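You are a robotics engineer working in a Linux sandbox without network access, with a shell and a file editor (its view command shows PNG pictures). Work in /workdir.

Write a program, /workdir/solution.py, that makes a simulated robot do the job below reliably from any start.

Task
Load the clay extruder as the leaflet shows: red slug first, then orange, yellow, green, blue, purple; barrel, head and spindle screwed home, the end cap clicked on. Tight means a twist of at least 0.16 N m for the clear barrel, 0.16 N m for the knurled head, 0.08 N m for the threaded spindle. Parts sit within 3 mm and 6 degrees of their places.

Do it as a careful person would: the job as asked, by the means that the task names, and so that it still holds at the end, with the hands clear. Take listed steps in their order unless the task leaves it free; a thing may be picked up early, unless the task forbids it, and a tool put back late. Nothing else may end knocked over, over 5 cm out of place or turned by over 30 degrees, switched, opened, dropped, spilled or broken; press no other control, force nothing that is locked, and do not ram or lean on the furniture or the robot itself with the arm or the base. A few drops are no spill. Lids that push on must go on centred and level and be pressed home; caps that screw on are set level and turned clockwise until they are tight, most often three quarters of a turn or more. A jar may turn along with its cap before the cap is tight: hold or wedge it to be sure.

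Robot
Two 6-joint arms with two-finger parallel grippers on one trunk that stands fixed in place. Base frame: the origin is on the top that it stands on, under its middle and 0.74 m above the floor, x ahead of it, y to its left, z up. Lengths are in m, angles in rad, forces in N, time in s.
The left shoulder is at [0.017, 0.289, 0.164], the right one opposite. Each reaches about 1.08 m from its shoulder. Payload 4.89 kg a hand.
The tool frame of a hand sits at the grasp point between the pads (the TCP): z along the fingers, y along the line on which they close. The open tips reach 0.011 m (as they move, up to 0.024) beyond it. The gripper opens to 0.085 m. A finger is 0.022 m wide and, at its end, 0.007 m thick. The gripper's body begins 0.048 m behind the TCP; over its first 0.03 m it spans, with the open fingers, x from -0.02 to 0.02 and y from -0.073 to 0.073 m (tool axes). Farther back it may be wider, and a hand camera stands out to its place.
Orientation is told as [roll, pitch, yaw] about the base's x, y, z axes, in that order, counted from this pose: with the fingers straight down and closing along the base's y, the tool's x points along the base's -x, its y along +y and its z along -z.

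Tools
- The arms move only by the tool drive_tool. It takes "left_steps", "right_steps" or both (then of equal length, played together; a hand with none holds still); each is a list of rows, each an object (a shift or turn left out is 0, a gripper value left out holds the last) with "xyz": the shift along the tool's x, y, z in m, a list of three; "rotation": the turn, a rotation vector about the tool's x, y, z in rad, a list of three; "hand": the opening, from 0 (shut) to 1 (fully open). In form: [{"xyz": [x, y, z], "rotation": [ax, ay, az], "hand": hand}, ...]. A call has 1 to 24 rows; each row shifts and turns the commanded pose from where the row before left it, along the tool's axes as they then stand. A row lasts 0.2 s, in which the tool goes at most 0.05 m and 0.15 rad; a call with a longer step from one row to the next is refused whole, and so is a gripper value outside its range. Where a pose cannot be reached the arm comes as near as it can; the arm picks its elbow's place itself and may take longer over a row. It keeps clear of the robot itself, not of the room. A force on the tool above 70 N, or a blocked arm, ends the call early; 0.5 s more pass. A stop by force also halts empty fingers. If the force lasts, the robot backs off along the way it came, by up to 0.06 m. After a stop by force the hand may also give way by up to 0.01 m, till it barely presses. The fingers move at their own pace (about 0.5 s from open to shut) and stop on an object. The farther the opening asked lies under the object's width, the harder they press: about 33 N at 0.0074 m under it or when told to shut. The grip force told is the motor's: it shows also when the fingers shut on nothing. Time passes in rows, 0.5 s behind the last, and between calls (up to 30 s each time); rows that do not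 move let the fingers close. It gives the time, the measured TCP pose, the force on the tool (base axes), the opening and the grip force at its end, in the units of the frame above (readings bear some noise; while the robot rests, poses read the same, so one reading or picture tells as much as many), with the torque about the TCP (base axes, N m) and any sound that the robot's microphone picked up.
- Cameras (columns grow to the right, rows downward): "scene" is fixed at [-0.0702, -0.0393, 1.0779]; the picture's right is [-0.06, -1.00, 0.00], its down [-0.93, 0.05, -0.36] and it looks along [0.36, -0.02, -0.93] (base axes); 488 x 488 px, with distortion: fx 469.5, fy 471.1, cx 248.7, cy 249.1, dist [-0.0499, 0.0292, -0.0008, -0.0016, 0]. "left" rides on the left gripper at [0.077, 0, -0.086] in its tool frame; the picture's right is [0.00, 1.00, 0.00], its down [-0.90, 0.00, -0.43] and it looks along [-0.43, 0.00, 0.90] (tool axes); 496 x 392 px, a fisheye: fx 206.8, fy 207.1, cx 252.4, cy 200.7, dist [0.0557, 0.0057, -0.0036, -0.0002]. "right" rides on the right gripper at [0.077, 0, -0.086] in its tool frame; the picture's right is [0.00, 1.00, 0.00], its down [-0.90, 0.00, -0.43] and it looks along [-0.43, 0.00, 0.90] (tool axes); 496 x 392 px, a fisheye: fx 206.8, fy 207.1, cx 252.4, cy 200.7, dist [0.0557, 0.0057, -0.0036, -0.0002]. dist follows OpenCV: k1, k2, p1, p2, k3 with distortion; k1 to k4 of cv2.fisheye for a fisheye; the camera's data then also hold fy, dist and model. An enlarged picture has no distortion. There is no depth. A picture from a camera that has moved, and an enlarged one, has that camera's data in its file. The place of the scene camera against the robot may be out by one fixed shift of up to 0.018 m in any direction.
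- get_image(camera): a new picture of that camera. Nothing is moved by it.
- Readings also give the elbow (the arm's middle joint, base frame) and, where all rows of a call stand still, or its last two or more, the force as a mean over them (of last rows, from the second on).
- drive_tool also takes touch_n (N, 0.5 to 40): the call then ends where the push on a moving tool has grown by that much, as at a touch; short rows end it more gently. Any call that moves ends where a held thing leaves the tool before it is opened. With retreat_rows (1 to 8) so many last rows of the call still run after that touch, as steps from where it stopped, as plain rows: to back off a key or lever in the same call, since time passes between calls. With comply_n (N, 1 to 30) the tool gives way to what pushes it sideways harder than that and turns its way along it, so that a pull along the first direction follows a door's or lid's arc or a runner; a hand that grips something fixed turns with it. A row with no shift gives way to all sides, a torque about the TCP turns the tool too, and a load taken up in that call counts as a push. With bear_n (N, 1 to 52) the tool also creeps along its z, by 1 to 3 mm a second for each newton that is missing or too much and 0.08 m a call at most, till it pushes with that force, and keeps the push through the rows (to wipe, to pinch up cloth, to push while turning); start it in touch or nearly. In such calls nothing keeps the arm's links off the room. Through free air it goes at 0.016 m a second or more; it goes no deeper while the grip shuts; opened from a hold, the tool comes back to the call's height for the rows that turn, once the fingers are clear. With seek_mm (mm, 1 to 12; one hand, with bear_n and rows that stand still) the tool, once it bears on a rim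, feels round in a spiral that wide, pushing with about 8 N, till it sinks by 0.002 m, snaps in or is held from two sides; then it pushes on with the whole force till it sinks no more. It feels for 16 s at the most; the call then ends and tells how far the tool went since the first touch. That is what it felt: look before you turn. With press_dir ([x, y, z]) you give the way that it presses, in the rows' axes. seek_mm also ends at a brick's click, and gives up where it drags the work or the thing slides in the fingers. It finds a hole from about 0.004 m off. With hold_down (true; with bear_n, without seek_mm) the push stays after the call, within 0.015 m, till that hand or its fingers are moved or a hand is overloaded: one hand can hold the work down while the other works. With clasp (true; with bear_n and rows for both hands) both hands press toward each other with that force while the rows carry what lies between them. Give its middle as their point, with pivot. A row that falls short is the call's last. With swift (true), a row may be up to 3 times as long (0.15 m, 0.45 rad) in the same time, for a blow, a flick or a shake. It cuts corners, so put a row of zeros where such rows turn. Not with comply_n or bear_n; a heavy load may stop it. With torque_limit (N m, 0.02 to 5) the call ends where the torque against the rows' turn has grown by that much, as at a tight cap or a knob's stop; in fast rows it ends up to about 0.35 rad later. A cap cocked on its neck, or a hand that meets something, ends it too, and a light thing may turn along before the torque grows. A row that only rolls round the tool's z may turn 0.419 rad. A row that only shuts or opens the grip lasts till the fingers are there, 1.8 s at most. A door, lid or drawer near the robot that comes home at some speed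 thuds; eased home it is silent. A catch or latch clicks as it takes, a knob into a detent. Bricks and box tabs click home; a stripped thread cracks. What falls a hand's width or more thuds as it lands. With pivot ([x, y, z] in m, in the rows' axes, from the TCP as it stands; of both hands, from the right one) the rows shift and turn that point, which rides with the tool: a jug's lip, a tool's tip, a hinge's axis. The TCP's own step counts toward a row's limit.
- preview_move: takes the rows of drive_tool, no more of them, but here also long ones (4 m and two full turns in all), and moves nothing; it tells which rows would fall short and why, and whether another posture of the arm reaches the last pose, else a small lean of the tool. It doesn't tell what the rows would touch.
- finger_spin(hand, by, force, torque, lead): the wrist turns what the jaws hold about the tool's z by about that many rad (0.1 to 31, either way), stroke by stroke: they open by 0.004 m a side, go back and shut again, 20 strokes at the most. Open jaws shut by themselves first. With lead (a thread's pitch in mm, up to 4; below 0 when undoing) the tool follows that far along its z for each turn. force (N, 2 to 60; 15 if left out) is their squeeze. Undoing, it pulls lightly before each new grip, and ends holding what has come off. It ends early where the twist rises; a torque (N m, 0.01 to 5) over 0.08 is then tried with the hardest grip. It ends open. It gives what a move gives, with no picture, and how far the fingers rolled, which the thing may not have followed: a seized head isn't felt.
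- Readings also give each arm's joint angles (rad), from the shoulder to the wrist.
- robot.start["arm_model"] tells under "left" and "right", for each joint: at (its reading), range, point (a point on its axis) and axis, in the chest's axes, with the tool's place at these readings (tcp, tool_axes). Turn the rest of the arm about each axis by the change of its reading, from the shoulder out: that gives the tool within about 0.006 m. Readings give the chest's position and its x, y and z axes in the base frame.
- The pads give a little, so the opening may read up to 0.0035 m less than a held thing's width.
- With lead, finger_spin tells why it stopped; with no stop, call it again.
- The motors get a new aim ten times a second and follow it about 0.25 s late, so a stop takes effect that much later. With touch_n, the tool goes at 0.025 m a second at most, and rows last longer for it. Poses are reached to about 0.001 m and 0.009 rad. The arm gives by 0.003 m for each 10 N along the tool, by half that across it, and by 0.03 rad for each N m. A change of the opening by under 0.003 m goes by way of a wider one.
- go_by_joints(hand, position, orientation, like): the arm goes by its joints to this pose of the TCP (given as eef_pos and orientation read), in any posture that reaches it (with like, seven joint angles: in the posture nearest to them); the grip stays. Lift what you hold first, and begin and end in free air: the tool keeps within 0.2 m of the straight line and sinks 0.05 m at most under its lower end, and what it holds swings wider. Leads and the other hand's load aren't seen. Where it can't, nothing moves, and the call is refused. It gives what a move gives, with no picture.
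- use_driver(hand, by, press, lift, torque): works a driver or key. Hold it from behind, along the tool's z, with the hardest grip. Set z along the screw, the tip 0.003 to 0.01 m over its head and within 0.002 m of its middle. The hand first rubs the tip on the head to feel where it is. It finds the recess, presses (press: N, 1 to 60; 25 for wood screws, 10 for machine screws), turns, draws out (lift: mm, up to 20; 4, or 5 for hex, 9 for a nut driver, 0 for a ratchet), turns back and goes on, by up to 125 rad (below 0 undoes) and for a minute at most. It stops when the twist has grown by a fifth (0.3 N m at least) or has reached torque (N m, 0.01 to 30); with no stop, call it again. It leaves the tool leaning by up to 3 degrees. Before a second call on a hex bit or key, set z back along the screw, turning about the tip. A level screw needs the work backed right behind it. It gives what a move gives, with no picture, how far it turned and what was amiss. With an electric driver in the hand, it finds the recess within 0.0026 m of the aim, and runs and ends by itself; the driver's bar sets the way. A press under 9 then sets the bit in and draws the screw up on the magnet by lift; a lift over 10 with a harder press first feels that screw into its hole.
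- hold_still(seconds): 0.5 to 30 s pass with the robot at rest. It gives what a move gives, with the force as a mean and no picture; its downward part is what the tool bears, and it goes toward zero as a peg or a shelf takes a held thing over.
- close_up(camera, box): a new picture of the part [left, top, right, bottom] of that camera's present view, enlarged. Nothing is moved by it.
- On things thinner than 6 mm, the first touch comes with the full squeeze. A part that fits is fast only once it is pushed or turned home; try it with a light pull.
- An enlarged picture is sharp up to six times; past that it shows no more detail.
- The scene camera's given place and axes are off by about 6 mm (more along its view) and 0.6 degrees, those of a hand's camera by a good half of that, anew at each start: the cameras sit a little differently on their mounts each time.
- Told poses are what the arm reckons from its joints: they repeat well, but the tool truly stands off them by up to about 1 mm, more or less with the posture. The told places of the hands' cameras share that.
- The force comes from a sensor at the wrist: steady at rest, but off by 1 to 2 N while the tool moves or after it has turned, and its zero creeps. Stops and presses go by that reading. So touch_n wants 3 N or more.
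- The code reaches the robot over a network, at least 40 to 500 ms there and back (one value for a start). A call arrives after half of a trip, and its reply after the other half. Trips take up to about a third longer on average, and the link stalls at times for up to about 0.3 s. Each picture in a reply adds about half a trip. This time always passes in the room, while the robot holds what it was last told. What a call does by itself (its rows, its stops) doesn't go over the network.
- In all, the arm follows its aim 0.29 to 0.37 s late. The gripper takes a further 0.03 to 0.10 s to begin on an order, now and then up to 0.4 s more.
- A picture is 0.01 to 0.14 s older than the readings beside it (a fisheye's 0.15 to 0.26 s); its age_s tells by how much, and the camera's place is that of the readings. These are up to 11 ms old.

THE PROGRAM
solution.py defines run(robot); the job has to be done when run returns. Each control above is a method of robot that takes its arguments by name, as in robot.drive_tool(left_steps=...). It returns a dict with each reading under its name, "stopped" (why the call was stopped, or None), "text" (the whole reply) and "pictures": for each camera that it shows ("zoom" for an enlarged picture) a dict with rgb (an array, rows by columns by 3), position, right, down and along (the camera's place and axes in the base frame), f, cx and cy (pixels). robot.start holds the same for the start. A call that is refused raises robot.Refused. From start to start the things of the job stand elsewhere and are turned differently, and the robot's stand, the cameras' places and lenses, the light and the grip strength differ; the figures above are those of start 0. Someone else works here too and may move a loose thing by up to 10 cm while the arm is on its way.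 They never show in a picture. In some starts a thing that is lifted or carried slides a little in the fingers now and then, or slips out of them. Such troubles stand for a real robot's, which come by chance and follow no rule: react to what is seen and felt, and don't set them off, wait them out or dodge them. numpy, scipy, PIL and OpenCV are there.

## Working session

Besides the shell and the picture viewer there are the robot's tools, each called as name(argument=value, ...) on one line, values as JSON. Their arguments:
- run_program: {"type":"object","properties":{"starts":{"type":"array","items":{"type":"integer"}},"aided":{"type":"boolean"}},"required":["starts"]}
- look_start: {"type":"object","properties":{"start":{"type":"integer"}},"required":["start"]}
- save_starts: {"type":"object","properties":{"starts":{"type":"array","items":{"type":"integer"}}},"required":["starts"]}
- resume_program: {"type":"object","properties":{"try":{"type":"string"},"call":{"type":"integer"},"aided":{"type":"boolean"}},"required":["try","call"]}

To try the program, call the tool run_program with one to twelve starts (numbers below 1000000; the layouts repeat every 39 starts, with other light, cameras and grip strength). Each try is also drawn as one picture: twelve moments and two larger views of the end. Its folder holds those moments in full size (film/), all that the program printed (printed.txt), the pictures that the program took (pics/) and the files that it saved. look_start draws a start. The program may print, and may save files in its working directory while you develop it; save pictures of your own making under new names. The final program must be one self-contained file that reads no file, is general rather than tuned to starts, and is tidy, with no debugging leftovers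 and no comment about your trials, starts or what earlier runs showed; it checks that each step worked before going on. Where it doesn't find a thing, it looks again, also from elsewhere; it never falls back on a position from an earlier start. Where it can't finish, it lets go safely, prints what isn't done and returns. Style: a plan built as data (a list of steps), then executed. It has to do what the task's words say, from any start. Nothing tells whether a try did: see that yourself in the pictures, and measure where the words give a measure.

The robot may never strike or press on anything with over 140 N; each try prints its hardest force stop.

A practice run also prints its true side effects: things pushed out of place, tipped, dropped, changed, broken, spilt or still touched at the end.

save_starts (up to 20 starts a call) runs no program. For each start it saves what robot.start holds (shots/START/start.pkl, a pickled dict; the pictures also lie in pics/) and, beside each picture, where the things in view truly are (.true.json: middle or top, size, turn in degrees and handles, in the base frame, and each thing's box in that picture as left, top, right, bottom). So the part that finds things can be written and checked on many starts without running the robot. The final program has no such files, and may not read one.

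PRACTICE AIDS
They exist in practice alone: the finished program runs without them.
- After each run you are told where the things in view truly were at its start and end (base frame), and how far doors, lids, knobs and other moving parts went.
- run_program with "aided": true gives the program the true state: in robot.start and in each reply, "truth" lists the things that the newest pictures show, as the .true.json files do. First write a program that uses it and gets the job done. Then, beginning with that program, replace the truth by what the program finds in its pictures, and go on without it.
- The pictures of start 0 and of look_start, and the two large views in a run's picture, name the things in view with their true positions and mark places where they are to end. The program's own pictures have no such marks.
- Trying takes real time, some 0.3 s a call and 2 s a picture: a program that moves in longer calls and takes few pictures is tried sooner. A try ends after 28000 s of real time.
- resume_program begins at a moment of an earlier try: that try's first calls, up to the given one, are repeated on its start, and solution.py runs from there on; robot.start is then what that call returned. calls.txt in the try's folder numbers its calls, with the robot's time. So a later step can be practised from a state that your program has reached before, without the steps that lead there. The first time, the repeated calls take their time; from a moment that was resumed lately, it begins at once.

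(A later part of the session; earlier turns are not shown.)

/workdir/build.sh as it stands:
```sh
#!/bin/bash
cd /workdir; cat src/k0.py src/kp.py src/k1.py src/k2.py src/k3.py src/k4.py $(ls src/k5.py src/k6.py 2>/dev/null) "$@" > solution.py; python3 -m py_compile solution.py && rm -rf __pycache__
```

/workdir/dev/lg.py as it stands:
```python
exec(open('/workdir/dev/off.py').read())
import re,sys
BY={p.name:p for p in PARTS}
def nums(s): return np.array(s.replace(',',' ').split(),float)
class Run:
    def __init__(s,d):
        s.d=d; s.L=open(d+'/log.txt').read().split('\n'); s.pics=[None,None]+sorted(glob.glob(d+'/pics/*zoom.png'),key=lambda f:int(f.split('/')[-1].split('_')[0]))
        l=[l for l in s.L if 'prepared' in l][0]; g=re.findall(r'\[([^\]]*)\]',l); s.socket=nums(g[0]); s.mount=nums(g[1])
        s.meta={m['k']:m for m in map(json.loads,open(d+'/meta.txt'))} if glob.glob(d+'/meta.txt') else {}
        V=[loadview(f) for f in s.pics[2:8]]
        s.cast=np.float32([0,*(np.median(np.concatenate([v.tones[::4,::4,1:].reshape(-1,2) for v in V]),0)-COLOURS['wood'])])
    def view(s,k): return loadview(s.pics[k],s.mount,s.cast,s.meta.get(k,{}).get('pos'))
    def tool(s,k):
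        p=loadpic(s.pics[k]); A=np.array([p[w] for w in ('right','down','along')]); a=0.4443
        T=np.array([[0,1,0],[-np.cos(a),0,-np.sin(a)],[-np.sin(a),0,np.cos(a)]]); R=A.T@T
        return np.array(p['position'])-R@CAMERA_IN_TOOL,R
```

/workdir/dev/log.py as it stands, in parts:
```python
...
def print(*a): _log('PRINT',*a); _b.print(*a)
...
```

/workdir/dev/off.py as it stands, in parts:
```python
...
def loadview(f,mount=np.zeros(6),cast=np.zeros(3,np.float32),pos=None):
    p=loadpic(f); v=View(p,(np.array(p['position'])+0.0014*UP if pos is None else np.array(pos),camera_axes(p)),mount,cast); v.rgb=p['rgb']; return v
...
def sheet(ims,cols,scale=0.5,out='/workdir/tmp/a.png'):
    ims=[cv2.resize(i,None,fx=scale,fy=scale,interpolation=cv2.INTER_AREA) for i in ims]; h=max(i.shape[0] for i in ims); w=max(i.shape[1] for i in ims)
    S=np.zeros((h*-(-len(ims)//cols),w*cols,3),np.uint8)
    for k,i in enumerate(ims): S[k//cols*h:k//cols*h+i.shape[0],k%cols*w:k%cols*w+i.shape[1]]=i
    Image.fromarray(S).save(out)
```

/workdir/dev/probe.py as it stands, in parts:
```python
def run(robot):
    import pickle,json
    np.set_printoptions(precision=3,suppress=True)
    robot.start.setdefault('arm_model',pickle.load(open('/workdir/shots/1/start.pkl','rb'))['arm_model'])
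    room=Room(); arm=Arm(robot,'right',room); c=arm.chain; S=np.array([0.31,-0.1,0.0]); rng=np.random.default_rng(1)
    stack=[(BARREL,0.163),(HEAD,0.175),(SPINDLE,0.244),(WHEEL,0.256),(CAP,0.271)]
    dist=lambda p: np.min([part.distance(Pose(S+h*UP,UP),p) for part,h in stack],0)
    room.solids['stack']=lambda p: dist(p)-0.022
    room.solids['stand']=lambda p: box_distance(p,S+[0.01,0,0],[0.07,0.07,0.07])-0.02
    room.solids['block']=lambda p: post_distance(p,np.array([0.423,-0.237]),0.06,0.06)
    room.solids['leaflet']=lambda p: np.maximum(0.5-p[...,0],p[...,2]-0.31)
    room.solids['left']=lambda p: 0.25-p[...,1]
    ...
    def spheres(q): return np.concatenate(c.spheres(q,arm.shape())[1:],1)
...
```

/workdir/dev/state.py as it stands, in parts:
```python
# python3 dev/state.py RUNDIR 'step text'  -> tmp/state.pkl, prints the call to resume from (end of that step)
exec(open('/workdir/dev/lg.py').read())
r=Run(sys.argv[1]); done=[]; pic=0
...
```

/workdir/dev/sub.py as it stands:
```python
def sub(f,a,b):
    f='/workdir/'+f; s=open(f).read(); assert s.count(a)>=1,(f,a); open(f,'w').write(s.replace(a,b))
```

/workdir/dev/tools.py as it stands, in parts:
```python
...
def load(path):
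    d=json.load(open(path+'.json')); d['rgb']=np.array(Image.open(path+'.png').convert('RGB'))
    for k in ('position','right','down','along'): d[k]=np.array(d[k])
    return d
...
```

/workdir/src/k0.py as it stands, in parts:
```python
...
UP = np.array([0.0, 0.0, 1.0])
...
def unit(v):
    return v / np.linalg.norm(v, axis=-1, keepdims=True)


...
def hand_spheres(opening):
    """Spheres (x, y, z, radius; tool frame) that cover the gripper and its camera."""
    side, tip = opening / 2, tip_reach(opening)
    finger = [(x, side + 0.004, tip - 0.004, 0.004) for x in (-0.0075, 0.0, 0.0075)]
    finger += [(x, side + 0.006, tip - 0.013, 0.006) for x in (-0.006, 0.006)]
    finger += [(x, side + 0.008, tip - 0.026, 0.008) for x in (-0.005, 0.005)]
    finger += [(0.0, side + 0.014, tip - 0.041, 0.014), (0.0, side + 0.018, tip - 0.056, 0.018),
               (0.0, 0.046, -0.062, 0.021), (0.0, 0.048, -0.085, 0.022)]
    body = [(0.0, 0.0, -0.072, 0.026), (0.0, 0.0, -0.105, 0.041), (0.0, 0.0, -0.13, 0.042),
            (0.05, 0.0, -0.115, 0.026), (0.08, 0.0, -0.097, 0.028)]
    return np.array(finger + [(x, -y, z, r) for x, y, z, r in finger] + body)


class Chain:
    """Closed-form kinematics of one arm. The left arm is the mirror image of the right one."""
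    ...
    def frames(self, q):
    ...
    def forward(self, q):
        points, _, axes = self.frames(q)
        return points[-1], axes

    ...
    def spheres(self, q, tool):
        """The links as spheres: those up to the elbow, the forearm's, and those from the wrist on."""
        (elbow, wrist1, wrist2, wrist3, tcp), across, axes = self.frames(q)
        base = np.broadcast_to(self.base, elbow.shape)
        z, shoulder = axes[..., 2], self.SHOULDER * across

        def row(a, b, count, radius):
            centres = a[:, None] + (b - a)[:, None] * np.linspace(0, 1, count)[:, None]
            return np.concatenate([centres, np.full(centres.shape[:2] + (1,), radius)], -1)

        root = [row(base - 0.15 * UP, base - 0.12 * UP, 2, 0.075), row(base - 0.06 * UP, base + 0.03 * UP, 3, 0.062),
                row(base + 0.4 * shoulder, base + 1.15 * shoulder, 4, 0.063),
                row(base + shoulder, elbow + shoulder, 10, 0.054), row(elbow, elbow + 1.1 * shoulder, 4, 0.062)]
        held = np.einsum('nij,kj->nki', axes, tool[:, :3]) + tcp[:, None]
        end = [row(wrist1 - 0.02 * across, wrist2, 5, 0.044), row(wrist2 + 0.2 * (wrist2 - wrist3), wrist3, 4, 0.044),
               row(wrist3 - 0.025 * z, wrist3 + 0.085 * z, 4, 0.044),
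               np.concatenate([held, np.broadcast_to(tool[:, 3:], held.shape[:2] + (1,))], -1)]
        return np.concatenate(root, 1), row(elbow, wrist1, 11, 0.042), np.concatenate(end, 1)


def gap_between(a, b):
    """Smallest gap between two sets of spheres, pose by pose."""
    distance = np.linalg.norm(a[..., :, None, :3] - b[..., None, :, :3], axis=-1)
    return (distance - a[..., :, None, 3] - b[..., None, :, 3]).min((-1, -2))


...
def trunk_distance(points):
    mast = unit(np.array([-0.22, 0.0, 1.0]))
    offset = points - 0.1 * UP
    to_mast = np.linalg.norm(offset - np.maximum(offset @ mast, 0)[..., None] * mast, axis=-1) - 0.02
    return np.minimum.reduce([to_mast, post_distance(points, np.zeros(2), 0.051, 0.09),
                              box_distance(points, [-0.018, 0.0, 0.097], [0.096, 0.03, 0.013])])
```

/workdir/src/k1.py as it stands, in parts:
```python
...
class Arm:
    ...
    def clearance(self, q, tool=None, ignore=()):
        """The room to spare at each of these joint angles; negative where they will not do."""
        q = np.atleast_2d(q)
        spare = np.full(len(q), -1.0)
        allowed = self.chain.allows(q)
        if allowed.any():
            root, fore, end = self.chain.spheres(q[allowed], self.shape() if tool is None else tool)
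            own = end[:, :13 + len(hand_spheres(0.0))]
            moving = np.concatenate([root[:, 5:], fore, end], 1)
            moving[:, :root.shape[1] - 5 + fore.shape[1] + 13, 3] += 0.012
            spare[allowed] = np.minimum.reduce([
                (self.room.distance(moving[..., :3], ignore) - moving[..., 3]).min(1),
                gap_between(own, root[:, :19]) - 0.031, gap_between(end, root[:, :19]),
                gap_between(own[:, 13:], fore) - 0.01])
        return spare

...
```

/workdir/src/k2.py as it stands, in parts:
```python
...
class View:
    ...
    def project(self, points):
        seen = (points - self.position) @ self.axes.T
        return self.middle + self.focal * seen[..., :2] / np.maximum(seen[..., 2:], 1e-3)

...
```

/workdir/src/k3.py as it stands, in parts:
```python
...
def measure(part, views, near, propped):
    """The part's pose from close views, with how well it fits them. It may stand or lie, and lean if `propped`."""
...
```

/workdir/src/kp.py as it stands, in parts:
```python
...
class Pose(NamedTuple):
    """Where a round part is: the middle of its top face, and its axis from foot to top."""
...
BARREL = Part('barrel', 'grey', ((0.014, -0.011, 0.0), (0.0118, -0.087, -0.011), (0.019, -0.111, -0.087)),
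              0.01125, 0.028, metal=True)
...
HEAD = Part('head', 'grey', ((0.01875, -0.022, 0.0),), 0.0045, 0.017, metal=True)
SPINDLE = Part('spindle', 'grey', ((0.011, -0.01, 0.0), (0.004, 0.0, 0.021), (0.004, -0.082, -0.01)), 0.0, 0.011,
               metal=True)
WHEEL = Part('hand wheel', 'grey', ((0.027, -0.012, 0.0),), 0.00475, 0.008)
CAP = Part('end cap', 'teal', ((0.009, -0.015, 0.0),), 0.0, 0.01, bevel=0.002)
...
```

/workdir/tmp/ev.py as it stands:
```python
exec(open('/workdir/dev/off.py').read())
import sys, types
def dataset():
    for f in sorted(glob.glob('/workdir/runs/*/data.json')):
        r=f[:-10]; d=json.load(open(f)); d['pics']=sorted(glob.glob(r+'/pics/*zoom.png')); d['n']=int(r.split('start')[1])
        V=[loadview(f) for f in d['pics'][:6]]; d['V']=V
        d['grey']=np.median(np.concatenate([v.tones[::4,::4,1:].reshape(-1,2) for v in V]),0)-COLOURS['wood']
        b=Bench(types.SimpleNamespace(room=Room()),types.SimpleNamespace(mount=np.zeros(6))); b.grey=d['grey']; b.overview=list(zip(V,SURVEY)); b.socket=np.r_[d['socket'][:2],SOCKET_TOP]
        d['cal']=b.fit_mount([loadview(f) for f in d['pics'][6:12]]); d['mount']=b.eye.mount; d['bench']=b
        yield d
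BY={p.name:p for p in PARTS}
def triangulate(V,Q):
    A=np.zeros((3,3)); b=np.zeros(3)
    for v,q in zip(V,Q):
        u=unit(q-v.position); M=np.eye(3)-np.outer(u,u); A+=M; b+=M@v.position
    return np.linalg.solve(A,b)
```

```bash
cd /workdir; cat > tmp/t.py <<'E'
exec(open('/workdir/dev/lg.py').read())
import pickle
c=Chain('right',pickle.load(open('/workdir/shots/1/start.pkl','rb')))
S=np.array([0.31,-0.1,0.0]); stack=[(BARREL,0.163),(HEAD,0.175),(SPINDLE,0.244),(WHEEL,0.256),(CAP,0.271)]
pts=np.vstack([rim(Pose(S+h*UP,UP),r*k,z,48)[0] for p,h in stack for r,lo,hi in p.body for z in np.linspace(lo,hi,8) for k in (1,0.5)])
D=json.load(open('runs/038_start80/probe.json'))
for d in sorted(D,key=lambda d:d['want']):
    q=np.array([d['q']]); sp=np.concatenate(c.spheres(q,hand_spheres(0.04))[1:],1)[0]
    g=np.linalg.norm(pts[:,None]-sp[None,:,:3],axis=2)-sp[:,3]; i,j=np.unravel_index(g.argmin(),g.shape)
    (el,w1,w2,w3,tcp),ac,A=c.frames(q); el,w1,w2,w3,tcp,ac,A=el[0],w1[0],w2[0],w3[0],tcp[0],ac[0],A[0]
    def seg(o,a):
        t=(pts[i]-o)@a; return '(%4.0f,%3.0f)'%(1000*t,1000*np.linalg.norm(pts[i]-o-t*a))
    hit=re.sub('the right |leant on something, up to |stopped in.*','',d['hit'])
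    print(d['want'],j,'gap %5.1f'%(1000*g.min()),'%-18s'%hit[:18],int(d['ok']),*( ['F',seg(w1,unit(w1-el)),'A',seg(w1,ac),'B',seg(w2,unit(w3-w2)),'C',seg(w3,A[:,2])] if j<24 else ['tool',(1000*(pts[i]-tcp)@A).round()]))
E
python3 tmp/t.py
```

```text
8 8 gap   6.7 forearm 6 N        1 F ( -68, 48) A (  25, 79) B ( -69,110) C ( -68,189)
8 8 gap  11.9 forearm 6 N        1 F ( -73, 54) A (   4, 91) B ( -82,128) C ( -27,221)
8 8 gap   7.4 forearm 5 N        1 F ( -68, 48) A (  25, 79) B ( -69,109) C ( -68,189)
8 8 gap  13.6                    0 F ( -66, 54) A (  28, 81) B ( -74,105) C ( -61,194)
9 11 gap  15.8 forearm 17 N       1 F (  -8, 59) A (  -9, 59) B ( -44,142) C (  39,198)
9 12 gap  13.8 forearm 9 N        1 F ( -15, 57) A (  13, 58) B ( -56,114) C (  24,192)
9 12 gap  15.1 forearm 9 N        1 F ( -11, 58) A (   8, 59) B ( -46,124) C (  35,188)
9 12 gap  16.0 forearm 5 N        1 F ( -12, 58) A (   7, 59) B ( -47,125) C (  37,189)
11 11 gap   6.5 forearm 16 N       1 F (   8, 57) A ( -30, 49) B ( -20,164) C (  31,201)
11 11 gap  14.1 forearm 5 N        1 F (  -2, 59) A ( -13, 58) B ( -39,147) C (  42,198)
11 11 gap  -1.8 forearm 10 N       1 F (  24, 54) A ( -54, 25) B (  12,182) C (  22,201)
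11 11 gap  21.2 forearm 13 N       1 F (  60, 29) A ( -15, 65) B (  29,153) C (  58,158)
12 12 gap  10.3 forearm 4 N        1 F (  13, 58) A (  25, 54) B ( -16,114) C ( -17,162)
12 12 gap  18.4 forearm 5 N        1 F (  44, 49) A (  21, 62) B (  20,121) C (   1,145)
12 12 gap  10.2 forearm 20 N       1 F (  -5, 60) A (  27, 53) B ( -38,106) C (  37,170)
12 12 gap  10.9 forearm 9 N        1 F (  -5, 60) A (  27, 54) B ( -38,107) C (  38,171)
13 13 gap  -7.7 forearm 5 N        1 F (   1, 66) A (  56, 36) B ( -24, 76) C (   1,146)
13 13 gap   3.2 forearm 26 N       1 F (   4, 66) A (  47, 47) B ( -29, 88) C (  37,152)
13 13 gap  -5.8 forearm 13 N       1 F (  29, 62) A (  57, 38) B ( -13, 78) C (  43,131)
13 13 gap   7.4 forearm 13 N       1 F (  34, 66) A (  53, 51) B (   0, 90) C (  52,124)
14 14 gap  -8.0 forearm 7 N        1 F (  12, 94) A (  87, 36) B ( -14, 52) C (  33,121)
14 14 gap  -7.9 forearm 13 N       1 F (  35, 87) A (  87, 36) B (  -1, 54) C (  18,114)
14 14 gap  -7.9 forearm 11 N       1 F (  10, 92) A (  85, 36) B ( -16, 53) C (  32,124)
14 14 gap  -6.8 forearm 16 N       1 F (  10, 95) A (  88, 37) B ( -17, 51) C (  33,123)
16 16 gap  -3.4 forearm 24 N       1 F ( -12,118) A ( 107, 49) B ( -39, 36) C (  16,142)
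16 16 gap  -4.0 forearm 14 N       1 F (   8,130) A ( 121, 50) B ( -33, 38) C (  38,133)
16 16 gap  -4.8 forearm 23 N       1 F (  -2,127) A ( 118, 48) B ( -32, 37) C (  35,133)
16 16 gap  -7.1 forearm 6 N        1 F (  22,148) A ( 143, 41) B ( -25, 37) C (  36,125)
17 17 gap  -8.8 forearm 9 N        1 F (  19,161) A ( 160, 23) B (  19, 35) C (  15, 87)
17 17 gap  -8.9 forearm 13 N       1 F (  20,160) A ( 160, 26) B (  23, 35) C (  15, 83)
17 17 gap  -9.5 forearm 17 N       1 F (  22,159) A ( 158, 27) B (  23, 34) C (  16, 83)
19 19 gap  -8.2 wrist 15 N         1 F ( 130,145) A ( 144,130) B ( 130, 20) C (   3, 36)
19 19 gap  -8.5 wrist 29 N         1 F ( 129,146) A ( 145,130) B ( 129, 20) C (   1, 36)
19 19 gap  -8.2 wrist 17 N         1 F ( 130,144) A ( 143,131) B ( 131, 18) C (   1, 36)
19 19 gap  -9.5 wrist 16 N         1 F ( 110,160) A ( 159,111) B ( 111, 33) C (  -2, 35)
20 20 gap -10.4 wrist 23 N         1 F ( 107,147) A ( 122,135) B ( 133, 26) C ( -24, 34)
20 20 gap  -8.7 wrist 10 N         1 F (  16,153) A (  92,124) B ( 124, 35) C ( -24, 35)
20 20 gap  -9.9 wrist 21 N         1 F (  17,153) A (  93,123) B ( 122, 35) C ( -24, 34)
20 20 gap  -9.6 wrist 22 N         1 F (  96,179) A ( 169,113) B ( 113, 43) C ( -29, 34)
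21 21 gap  -8.6 wrist 16 N         1 F ( 116, 98) A (  95,118) B ( 118, 33) C (  13, 35)
21 21 gap  -9.6 wrist 11 N         1 F ( 106,162) A ( 161,108) B ( 107, 35) C (  11, 34)
21 21 gap  -7.9 wrist 8 N          1 F ( 113,158) A ( 154,119) B ( 117, 34) C (  12, 36)
21 21 gap -10.3 wrist 14 N         1 F ( 113,154) A ( 153,114) B ( 112, 35) C (  15, 34)
22 22 gap  -9.1 wrist 16 N         1 F ( 133,121) A ( 118,136) B ( 124, 55) C (  49, 35)
22 22 gap  -8.7 wrist 21 N         1 F ( 108,134) A ( 131,110) B (  93, 60) C (  50, 35)
22 22 gap  -8.9 wrist 14 N         1 F ( 113,146) A ( 128,134) B ( 119, 60) C (  53, 35)
22 22 gap  -9.3 wrist 12 N         1 F ( 107,142) A ( 124,127) B ( 115, 56) C (  46, 35)
23 23 gap  -9.5  FORCE             1 F ( 152,106) A ( 103,154) B ( 129, 88) C (  86, 34)
23 23 gap  22.5                    0 F ( 180,117) A ( 117,180) B ( 158, 86) C (  80, 66)
23 23 gap  -9.2  FORCE             1 F ( 155,148) A ( 148,155) B ( 128, 91) C (  89, 35)
23 23 gap  -8.5  FORCE             1 F ( 118, 99) A (  97,120) B (  80, 94) C (  90, 35)
33 33 gap  -3.5  FORCE             1 tool [-14.  53. -55.]
33 33 gap  -2.6  FORCE             1 tool [-15.  57. -63.]
33 33 gap  -4.6  FORCE             1 tool [  4.  60. -55.]
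34 34 gap  -4.0  FORCE             1 tool [ -4.  65. -82.]
34 34 gap -12.1  FORCE             1 tool [  6.  55. -83.]
34 34 gap -17.7                    1 tool [  2.  52. -86.]
45 45 gap -15.3                    1 tool [ -6. -51. -86.]
45 45 gap  -4.8  FORCE             0 tool [ 14. -58. -85.]
45 45 gap  -6.8  FORCE             1 tool [-14. -53. -85.]
46 46 gap  17.8                    0 tool [-34.   4. -45.]
46 46 gap  -8.4  FORCE             1 tool [-16.   1. -65.]
46 46 gap  -5.6  FORCE             1 tool [-16.   3. -59.]
46 46 gap  -4.4  FORCE             1 tool [-16.   3. -58.]
46 46 gap  -4.6  FORCE             1 tool [-17.   4. -60.]
46 46 gap  -8.8  FORCE             1 tool [-16.  -1. -65.]
47 47 gap  14.1  FORCE             1 tool [-47.  20. -84.]
47 47 gap   4.6  FORCE             1 tool [-38.  24. -97.]
47 47 gap  13.9  FORCE             1 tool [-48.  18. -85.]
48 48 gap  -6.5  FORCE             1 tool [ -32.  -15. -132.]
48 48 gap  -3.5  FORCE             1 tool [ -37.   -8. -124.]
49 49 gap -22.7                    1 tool [  51.    3. -115.]
49 49 gap -22.2                    1 tool [  52.    3. -116.]
49 49 gap -22.3                    1 tool [  50.    4. -115.]
50 50 gap -15.5  FORCE             1 tool [ 82.  11. -91.]
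50 50 gap -13.0  FORCE             1 tool [ 81.   1. -82.]
50 50 gap -17.2  FORCE             1 tool [ 80.  11. -95.]
```

```bash
cd /workdir
cat > tmp/t2.py <<'E'
exec(open('/workdir/tmp/t.py').read().split('for d in sorted')[0])
for d in D:
    if d['want'] in (47,48) or not d['ok']:
        q=np.array([d['q']]); P,A=c.forward(q); T=1000*(pts-P[0])@A[0]
        print(d['want'],d['ok'],d['hit'][:40],'q',q[0].round(2),'P',P[0],'tool z',A[0][:,2].round(2))
        if d['want'] in (47,48):
          for z0 in range(-60,-170,-10):
            m=(T[:,2]<=z0)&(T[:,2]>z0-10)
            if m.any(): k=np.hypot(*T[m,:2].T).argmin(); print('    ',T[m][k].round(),np.hypot(*T[m][k,:2]).round(),end='')
          print()
        root,fore,end=c.spheres(q,hand_spheres(0.04))
        print('   gaps: hand-fore %.3f own-root %.3f trunk %.3f'%(gap_between(end[:,13:],fore)[0],gap_between(end,root[:,:19])[0],min((trunk_distance(s[0,:,:3])-s[0,:,3]).min() for s in (root[:,5:],fore,end))))
E
python3 tmp/t2.py
```

```text
23 False  q [ 0.63 -0.26  2.43  2.09  1.32  1.28] P [ 0.185 -0.087  0.112] tool z [-0.21  0.16 -0.96]
   gaps: hand-fore 0.130 own-root 0.140 trunk 0.103
8 False  q [ 0.78  0.57  1.8   2.6   1.27 -0.89] P [0.381 0.184 0.039] tool z [-0.05  0.37 -0.93]
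   gaps: hand-fore 0.129 own-root 0.270 trunk 0.166
46 False  q [ 0.56 -0.16  2.11  2.09  1.78 -2.18] P [ 0.378 -0.121  0.221] tool z [ 0.23 -0.1  -0.97]
   gaps: hand-fore 0.097 own-root 0.219 trunk 0.184
47 True  FORCE q [ 0.63 -0.04  2.14  2.41  1.83 -2.47] P [ 0.412 -0.076  0.197] tool z [ 0.39 -0.04 -0.92]
     [-68.  27. -69.] 74.0     [-49.  20. -79.] 53.0     [-47.  20. -84.] 51.0     [-61.   7. -90.] 62.0     [ -56.   28. -104.] 62.0     [ -71.   29. -110.] 76.0
   gaps: hand-fore 0.093 own-root 0.213 trunk 0.191
48 True  FORCE q [ 0.69 -0.13  2.24  1.98  1.5   0.59] P [ 0.232 -0.082  0.13 ] tool z [-0.15 -0.03 -0.99]
     [-63. -25. -62.] 68.0     [-62. -25. -72.] 67.0     [-60. -25. -82.] 65.0     [-59. -25. -93.] 64.0     [ -57.  -26. -103.] 63.0     [ -34.  -15. -120.] 37.0     [ -31.  -18. -130.] 36.0     [ -32.  -15. -132.] 35.0     [ -46.  -23. -149.] 51.0     [ -53.  -19. -150.] 56.0
   gaps: hand-fore 0.118 own-root 0.190 trunk 0.139
45 False  FORCE q [0.57 0.04 2.   2.03 1.57 1.1 ] P [ 0.377 -0.054  0.171] tool z [-0.01  0.   -1.  ]
   gaps: hand-fore 0.113 own-root 0.240 trunk 0.185
47 True  FORCE q [ 0.38 -0.22  2.26  2.04  1.57 -1.09] P [ 0.344 -0.163  0.159] tool z [-0.  0. -1.]
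     [-56.  38. -65.] 68.0     [-51.  34. -75.] 61.0     [-38.  24. -85.] 45.0     [-38.  24. -90.] 45.0     [ -52.   35. -101.] 63.0     [ -52.   35. -112.] 63.0
   gaps: hand-fore 0.098 own-root 0.186 trunk 0.171
47 True  FORCE q [ 0.55 -0.07  1.97  1.36  1.94 -0.56] P [ 0.303 -0.216  0.217] tool z [-0.21 -0.56 -0.8 ]
     [-82.  32. -70.] 88.0     [-49.  21. -80.] 54.0     [-46.  21. -84.] 51.0     [-56.   9. -91.] 57.0     [ -51.   29. -106.] 58.0     [ -57.   25. -111.] 62.0
   gaps: hand-fore 0.059 own-root 0.222 trunk 0.184
48 True  FORCE q [ 0.5  -0.29  2.48  2.3   1.5  -0.52] P [ 0.273 -0.133  0.116] tool z [ 0.07  0.11 -0.99]
     [-52. -13. -61.] 53.0     [-53. -13. -71.] 54.0     [-54. -13. -81.] 56.0     [-56. -13. -91.] 57.0     [ -57.  -13. -101.] 58.0     [ -52.  -11. -113.] 53.0     [ -37.   -8. -124.] 38.0     [ -38.   -8. -131.] 39.0     [ -57.  -12. -140.] 58.0
   gaps: hand-fore 0.109 own-root 0.125 trunk 0.166
```

```bash
cd /workdir && cat dev/plan_test.py; cat dev/sub.py; ls shots | sort -n | tr '\n' ' '; nproc
```

```text
exec(open('/workdir/dev/ev.py').read())
import traceback
only=[int(a) for a in sys.argv[1:]]
def true_pose(p,t):
    if t['tilt']<3: return Pose(np.r_[t['centre'][:2],t['foot_top_z'][0]+p.height],UP)
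    return None
for d in dataset():
    if only and d['n'] not in only: continue
    rob=Mock(d['n']); f=Fitter(rob); f.park(0); b=f.bench; b.overview=d['bench'].overview; b.find_fixtures(); b.socket=d['bench'].socket; 
    for name,k,P,t1,t2 in d['looks']:
        p=BY[name]; pose=true_pose(p,t1)
        if pose is None:
            q,pose=measure(p,[loadview(d['pics'][k+j],d['mount'],d['cast']) for j in (0,1)],np.r_[np.array(P[:2]),p.height])
        f.finder.accept(p,pose)
    def locate(p):
        f.finder.examine(p,b.poses[p]); return b.poses[p]
    measure0=measure; measure=lambda *a:(1,None); match0=match; match=lambda p,v,near,*a,**k:(1,Pose(near,UP))
    f.finder.locate=locate; f.finder.glance=lambda p,pose,**k:(1,pose)
    f.eye.shoot=lambda t,s:types.SimpleNamespace(position=f.arm.pose[0]+f.arm.pose[1]@CAMERA_IN_TOOL)
    grip0=f.arm.grip; cur=[None]
    f.arm.grip=lambda w:grip0(w if w else 2*cur[0].radius)
    f.hand.lower=lambda face,hole:(f.arm.shift(face-f.arm.aim[1]@f.hand.held.face),0)[1]; f.arm.spin=lambda by,p,t:(f.arm.shift(f.arm.aim[0]-0.006*UP),(18.5,True))[1]
    f.click_on=f.seat
    log=[]; sd=f.hand.set_down
    def set_down():
        log.append('%s(lean %d'%(cur[0].name,np.degrees(f.hand.lean))); p0=f.arm.aim[0]; sd(); log[-1]+=' -> %.2f %.2f, tool %d)'%(*b.poses[cur[0]].face[:2],np.degrees(np.arccos(min(1,-f.arm.aim[1][2,2]))))
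    f.hand.set_down=set_down
    t=time.time()
    pk=f.hand.pick
    def pick(p): cur[0]=p; return pk(p)
    f.hand.pick=pick
    for s in make_plan()[4:]:
        cur[0]=s.part
        if s is LEAFLET[0]: log.append('|')
        if not f.attempt(s): log.append('!!'+str(s)); break
    print(d['n'],b.socket[:2],'sim',round(rob.t),'cpu',round(time.time()-t),log,flush=True); measure=measure0; match=match0
def sub(f,a,b):
    f='/workdir/'+f; s=open(f).read(); assert s.count(a)>=1,(f,a); open(f,'w').write(s.replace(a,b))
0 1 2 3 4 5 6 7 8 9 10 11 12 13 14 15 16 17 18 19 20 21 22 23 24 25 26 2
```

```bash
cd /workdir && cat dev/ev.py; python3 - <<'E'
exec(open('/workdir/dev/sub.py').read())
sub('src/k0.py',"""    body = [(0.0, 0.0, -0.072, 0.026), (0.0, 0.0, -0.105, 0.041), (0.0, 0.0, -0.13, 0.042),
            (0.05, 0.0, -0.115, 0.026), (0.08, 0.0, -0.097, 0.028)]""","""    body = [(0.0, 0.0, -0.072, 0.026), (0.0, 0.0, -0.105, 0.041), (0.0, 0.0, -0.13, 0.042),
            (-0.028, 0.0, -0.094, 0.033), (0.05, 0.0, -0.115, 0.026), (0.08, 0.0, -0.097, 0.028)]""")
sub('src/k0.py',"row(elbow, wrist1, 11, 0.042)","row(elbow, wrist1 + 0.02 * (wrist1 - elbow), 11, 0.06)")
sub('src/k1.py',"gap_between(own[:, 13:], fore) - 0.01])","gap_between(own[:, 9:], fore) - 0.01])")
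sub('dev/plan_test.py',"f.click_on=f.seat","f.click_on=f.seat; f.hand.feel=lambda:None")
sub('dev/plan_test.py',"q,pose=measure(p,[loadview(d['pics'][k+j],d['mount'],d['cast']) for j in (0,1)],np.r_[np.array(P[:2]),p.height])","q,pose=measure(p,[loadview(d['pics'][k+j],d['mount'],d['cast']) for j in (0,1)],np.r_[np.array(P[:2]),p.height],True)")
E
(timeout 560 python3 dev/plan_test.py 0 1 2 3 4 5 6 7 8 9 10 11 > tmp/p1.txt 2>&1 &) ; timeout 560 python3 dev/plan_test.py 12 13 14 15 16 17 18 19 20 21 22 23 24 25 26 > tmp/p2.txt 2>&1; cat tmp/p1.txt tmp/p2.txt | cut -c1-330
```

```text
exec(open('/workdir/dev/off.py').read())
def fit_mount(self, taken):
    views, pixels = [], []
    for view in taken:
        _, pose = search(view, SOCKET, self.socket, 0.015, [UP], whole=False)[0]
        pose, fit = refine(SOCKET, pose, [view], [0.002, 0.002, 0.004, 0.001], whole=False)
        if fit[0, FACE] > 0.4:
            views.append(view)
            pixels.append(view.project(pose.face))
    if len(views) < 4:
        raise Trouble('the socket was not found')
    spread = np.repeat([0.003, 0.006, 0.01], [3, 3, 2])

    def misfit(x):
        socket, off = self.socket + np.r_[x[6:] * spread[6:], 0], []
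        for view, pixel in zip(views, pixels):
            view.correct(x[:6] * spread[:6])
            off.append((view.project(socket) - pixel) / view.focal * np.linalg.norm(socket - view.position))
        return np.r_[np.ravel(off) / 0.00025, x]

    result = least_squares(misfit, np.zeros(8), loss='soft_l1', f_scale=2)
    self.eye.mount = result.x[:6] * spread[:6]
    self.socket = self.socket + np.r_[result.x[6:] * spread[6:], 0]
    for view, _ in self.overview:
        view.correct(self.eye.mount)

Bench.fit_mount=fit_mount
import sys, types
def dataset():
    for f in sorted(glob.glob('/workdir/runs/*/data.json')):
        r=f[:-10]; d=json.load(open(f)); d['pics']=sorted(glob.glob(r+'/pics/*zoom.png')); d['n']=int(r.split('start')[1])
        V=[loadview(f) for f in d['pics'][:6]]; d['V']=V
        d['cast']=np.float32([0,*(np.median(np.concatenate([v.tones[::4,::4,1:].reshape(-1,2) for v in V]),0)-COLOURS['wood'])])
        for v in V: v.tones-=d['cast']
        b=Bench(types.SimpleNamespace(room=Room()),types.SimpleNamespace(mount=np.zeros(6))); b.overview=list(zip(V,SURVEY_SPOTS)); b.socket=np.r_[d['socket'][:2],SOCKET_TOP]
        d['cal']=b.fit_mount([loadview(f,cast=d['cast']) for f in d['pics'][6:12]]); d['mount']=b.eye.mount; d['bench']=b
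        yield d
BY={p.name:p for p in PARTS}
def triangulate(V,Q):
    A=np.zeros((3,3)); b=np.zeros(3)
    for v,q in zip(V,Q):
        u=unit(q-v.position); M=np.eye(3)-np.outer(u,u); A+=M; b+=M@v.position
    return np.linalg.solve(A,b)
11 [ 0.309 -0.101] sim 432 cpu 25 ['red slug(lean -29 -> 0.20 -0.04, tool 30)', 'head(lean -10 -> 0.12 0.10, tool 10)', '|']
8 [ 0.26  -0.052] sim 446 cpu 24 ['blue slug(lean 20 -> 0.34 -0.40, tool 20)', 'end cap(lean 0 -> 0.36 0.14, tool 0)', '|', 'barrel(lean -44 -> 0.28 0.16, tool 44)']
1 [ 0.262 -0.051] sim 471 cpu 29 ['red slug(lean 45 -> 0.32 -0.32, tool 45)', 'orange slug(lean 20 -> 0.32 -0.46, tool 20)', 'green slug(lean -29 -> 0.46 -0.34, tool 29)', 'end cap(lean 0 -> 0.10 0.18, tool 0)', '|']
3 [ 0.311 -0.099] sim 449 cpu 27 ['yellow slug(lean 0 -> 0.20 -0.18, tool 0)', 'green slug(lean -20 -> 0.14 -0.16, tool 20)', 'end cap(lean 0 -> 0.44 0.06, tool 0)', '|']
12 [ 0.26  -0.048] sim 463 cpu 23 ['blue slug(lean 0 -> 0.34 0.14, tool 0)', 'purple slug(lean 0 -> 0.16 -0.10, tool 0)', 'hand wheel(lean -19 -> 0.14 0.22, tool 19)', 'end cap(lean 0 -> 0.32 0.20, tool 0)', '|']
15 [ 0.26 -0.05] sim 442 cpu 27 ['red slug(lean -29 -> 0.16 0.00, tool 29)', 'green slug(lean 30 -> 0.14 -0.08, tool 29)', 'end cap(lean 0 -> 0.42 0.10, tool 0)', '|']
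19 [ 0.312 -0.1  ] sim 409 cpu 22 ['blue slug(lean 0 -> 0.44 0.08, tool 0)', 'end cap(lean 0 -> 0.16 0.00, tool 0)', '|']
21 [ 0.259 -0.05 ] sim 491 cpu 30 ['red slug(lean -9 -> 0.16 -0.02, tool 9)', 'orange slug(lean 20 -> 0.10 0.18, tool 20)', 'blue slug(lean 10 -> 0.42 -0.26, tool 9)', 'piston(lean 20 -> 0.16 0.22, tool 20)', 'end cap(lean 30 -> 0.22 0.24, tool 30)', '|']
22 [ 0.311 -0.201] sim 486 cpu 27 ['orange slug(lean 0 -> 0.22 -0.16, tool 0)', 'green slug(lean 20 -> 0.42 -0.46, tool 19)', 'end cap(lean 0 -> 0.18 0.04, tool 0)', '|', 'die(lean -29 -> 0.10 -0.16, tool 29)', 'seal ring(lean 10 -> 0.18 -0.08, tool 10)']
```

```bash
cd /workdir
cat > dev/dd.py <<'E'
exec(open('/workdir/dev/lg.py').read())
def drops():
    for f in sorted(glob.glob('/workdir/runs/*/drops.json')):
        d=f[:-11]; r=Run(d)
        r.pics=[None]+sorted([p for p in glob.glob(d+'/pics/*.png')],key=lambda f:int(f.split('/')[-1].split('_')[0]))
        r.pics=[None]+[p for p in r.pics[1:] if not p.split('/')[-1].startswith('000')]
        for rec in json.load(open(f)): yield r,rec
def crop(v,c,span=0.03,n=300):
    u=v.project(np.array(c)); h=span*v.focal/np.linalg.norm(v.position-c); M=np.float32([[n/2/h,0,n/2-u[0]*n/2/h],[0,n/2/h,n/2-u[1]*n/2/h]])
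    return cv2.warpAffine(v.rgb,M,(n,n),flags=cv2.INTER_CUBIC),M
E
ls runs/033_start40/pics | head -8; cat > tmp/t.py <<'E'
exec(open('/workdir/dev/dd.py').read())
ims=[]
for name in ('head','end cap','die'):
  for r,rec in drops():
    if rec['part']==name:
        t=rec['truth']
        for k in rec['views'][1:]+rec['ends']:
            im,_=crop(r.view(k),t['centre'],0.028 if name=='head' else 0.018); cv2.putText(im,'%s %s %d'%(r.d[-2:],name,t['tilt']),(4,18),0,0.6,(0,0,255),2); ims.append(im)
sheet(ims,6,0.75)
E
python3 tmp/t.py
```

```text
000_left.json
000_left.png
000_right.json
000_right.png
000_scene.json
000_scene.png
001_right.json
001_right.png
```

View /workdir/tmp/a.png

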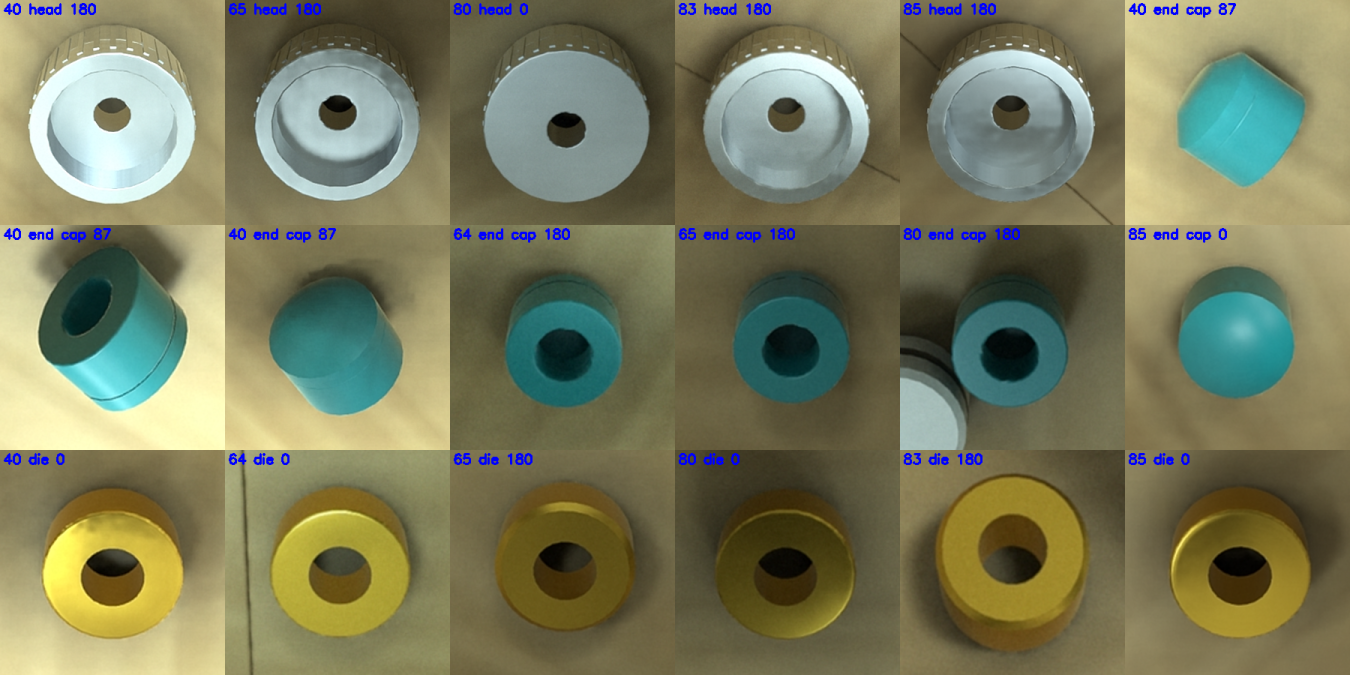

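```bash
cd /workdir && cat > tmp/t.py <<'E'
exec(open('/workdir/dev/dd.py').read())
ims=[]
for name in ('hand wheel','seal ring','piston'):
  for r,rec in drops():
    if rec['part']==name:
        t=rec['truth']
        if not t: continue
        for k in (rec['views'][:1]+rec['ends'] if rec['ends'] else rec['views'][1:]):
            im,_=crop(r.view(k),t['centre'],0.036 if name=='hand wheel' else 0.021); cv2.putText(im,'%s %s %d'%(r.d[-2:],name,t['tilt']),(4,18),0,0.6,(0,0,255),2); ims.append(im)
sheet(ims,7,0.66)
E
python3 tmp/t.py; grep -h -A1 DROPPED runs/033_*/log.txt | grep examine | cut -c10-130
```

```text
examine head pic 41 q 0.57 [ 0.445  -0.4221  0.0122] err [ 0.  -0.1 -9.8] tilt 0/180 z [0.0, 0.022]
examine end cap pic 48 q 0.59 [ 0.3635 -0.3261  0.0183] err [ 0.6 -0.   1.8] tilt 1/87 z [0.0, 0.018]
examine die pic 57 q 0.90 [ 0.3531 -0.438   0.0112] err [ 0.   0.  -0.3] tilt 0/0 z [0.0, 0.011]
examine seal ring pic 67 q 0.75 [ 0.4727 -0.3385  0.0147] err [ 0.7 -0.   0.6] tilt 89/90 z [-0.006, 0.034]
examine piston pic 89 q 0.77 [0.409  0.1031 0.0167] err [-0.   0.   1.7] tilt 0/180 z [0.0, 0.016]
examine end cap pic 36 q 0.84 [ 0.4998 -0.5973  0.0171] err [-0.1 -0.3  1.6] tilt 0/180 z [0.0, 0.015]
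examine die pic 43 q 0.89 [ 0.3923 -0.4747  0.0104] err [ 0.2  0.3 -1.1] tilt 0/0 z [0.0, 0.011]
examine hand wheel pic 50 q 0.79 [ 0.4812 -0.3294  0.0123] err [0.3 0.6 0.3] tilt 1/0 z [0.0, 0.012]
examine seal ring pic 70 q 0.81 [0.275  0.2686 0.0144] err [-0.1  0.1  0.4] tilt 90/90 z [-0.006, 0.034]
examine piston pic 79 q 0.45 [ 0.2525 -0.4117  0.0111] err [ 0.6 -0.4  0.1] tilt 89/90 z [-0.001, 0.023]
examine head pic 24 q 0.62 [ 0.3441 -0.4268  0.0116] err [  0.1   0.1 -10.4] tilt 0/180 z [0.0, 0.022]
examine end cap pic 31 q 0.85 [ 0.3917 -0.0854  0.0157] err [-0.3  0.6  0.2] tilt 0/180 z [0.0, 0.015]
examine die pic 38 q 0.88 [0.1606 0.2044 0.0086] err [-0.4  0.5 -2.9] tilt 0/180 z [0.0, 0.011]
examine hand wheel pic 45 q 0.57 [ 0.1141 -0.3082  0.0247] err [ 0.1  0.2 -1.2] tilt 90/90 z [0.0, 0.051]
examine head pic 33 q 0.90 [ 0.4481 -0.4804  0.0225] err [0.2 0.6 0.5] tilt 0/0 z [0.0, 0.022]
examine end cap pic 40 q 0.83 [0.3595 0.2308 0.0168] err [-0.4 -0.   1.3] tilt 1/180 z [0.0, 0.015]
examine die pic 47 q 0.89 [0.2325 0.1945 0.0105] err [-0.5  0.4 -1. ] tilt 0/0 z [0.0, 0.011]
examine piston pic 60 q 0.88 [ 0.3753 -0.4595  0.0155] err [ 0.3 -0.5  0.5] tilt 0/180 z [0.0, 0.016]
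examine head pic 24 q 0.60 [ 0.4182 -0.4955  0.0119] err [  0.2   0.5 -10.1] tilt 0/180 z [0.0, 0.022]
examine die pic 34 q 0.83 [0.4571 0.156  0.0101] err [-0.   0.1 -1.4] tilt 1/180 z [0.0, 0.011]
examine hand wheel pic 41 q 0.41 [ 0.6393 -0.4865  0.0262] err [-0.2 -1.1  0. ] tilt 88/90 z [-0.008, 0.059]
examine seal ring pic 53 q 0.78 [ 0.4644 -0.3764  0.009 ] err [0.4 0.6 1. ] tilt 0/0 z [0.0, 0.008]
examine piston pic 60 q 0.89 [0.3466 0.1992 0.0151] err [-0.4  0.3  0.1] tilt 0/180 z [0.0, 0.016]
examine head pic 24 q 0.59 [ 0.4168 -0.4982  0.013 ] err [ 0.8 -0.2 -9. ] tilt 0/180 z [0.0, 0.022]
examine end cap pic 31 q 0.89 [ 0.233  -0.6156  0.0144] err [ 0.1 -0.6 -1.1] tilt 0/0 z [0.0, 0.015]
examine die pic 38 q 0.92 [0.2712 0.1962 0.011 ] err [ 0.2  0.2 -0.5] tilt 0/0 z [0.0, 0.011]
examine hand wheel pic 45 q 0.78 [ 0.4016 -0.347   0.025 ] err [ 1.6 -0.2 -1. ] tilt 90/90 z [-0.011, 0.062]
examine seal ring pic 54 q 0.80 [ 0.3119 -0.4868  0.0101] err [-0.1  0.2  2.1] tilt 0/180 z [0.0, 0.008]
examine piston pic 61 q 0.87 [0.3843 0.3177 0.0172] err [-0.6  0.7  2.2] tilt 0/180 z [0.0, 0.016]
```

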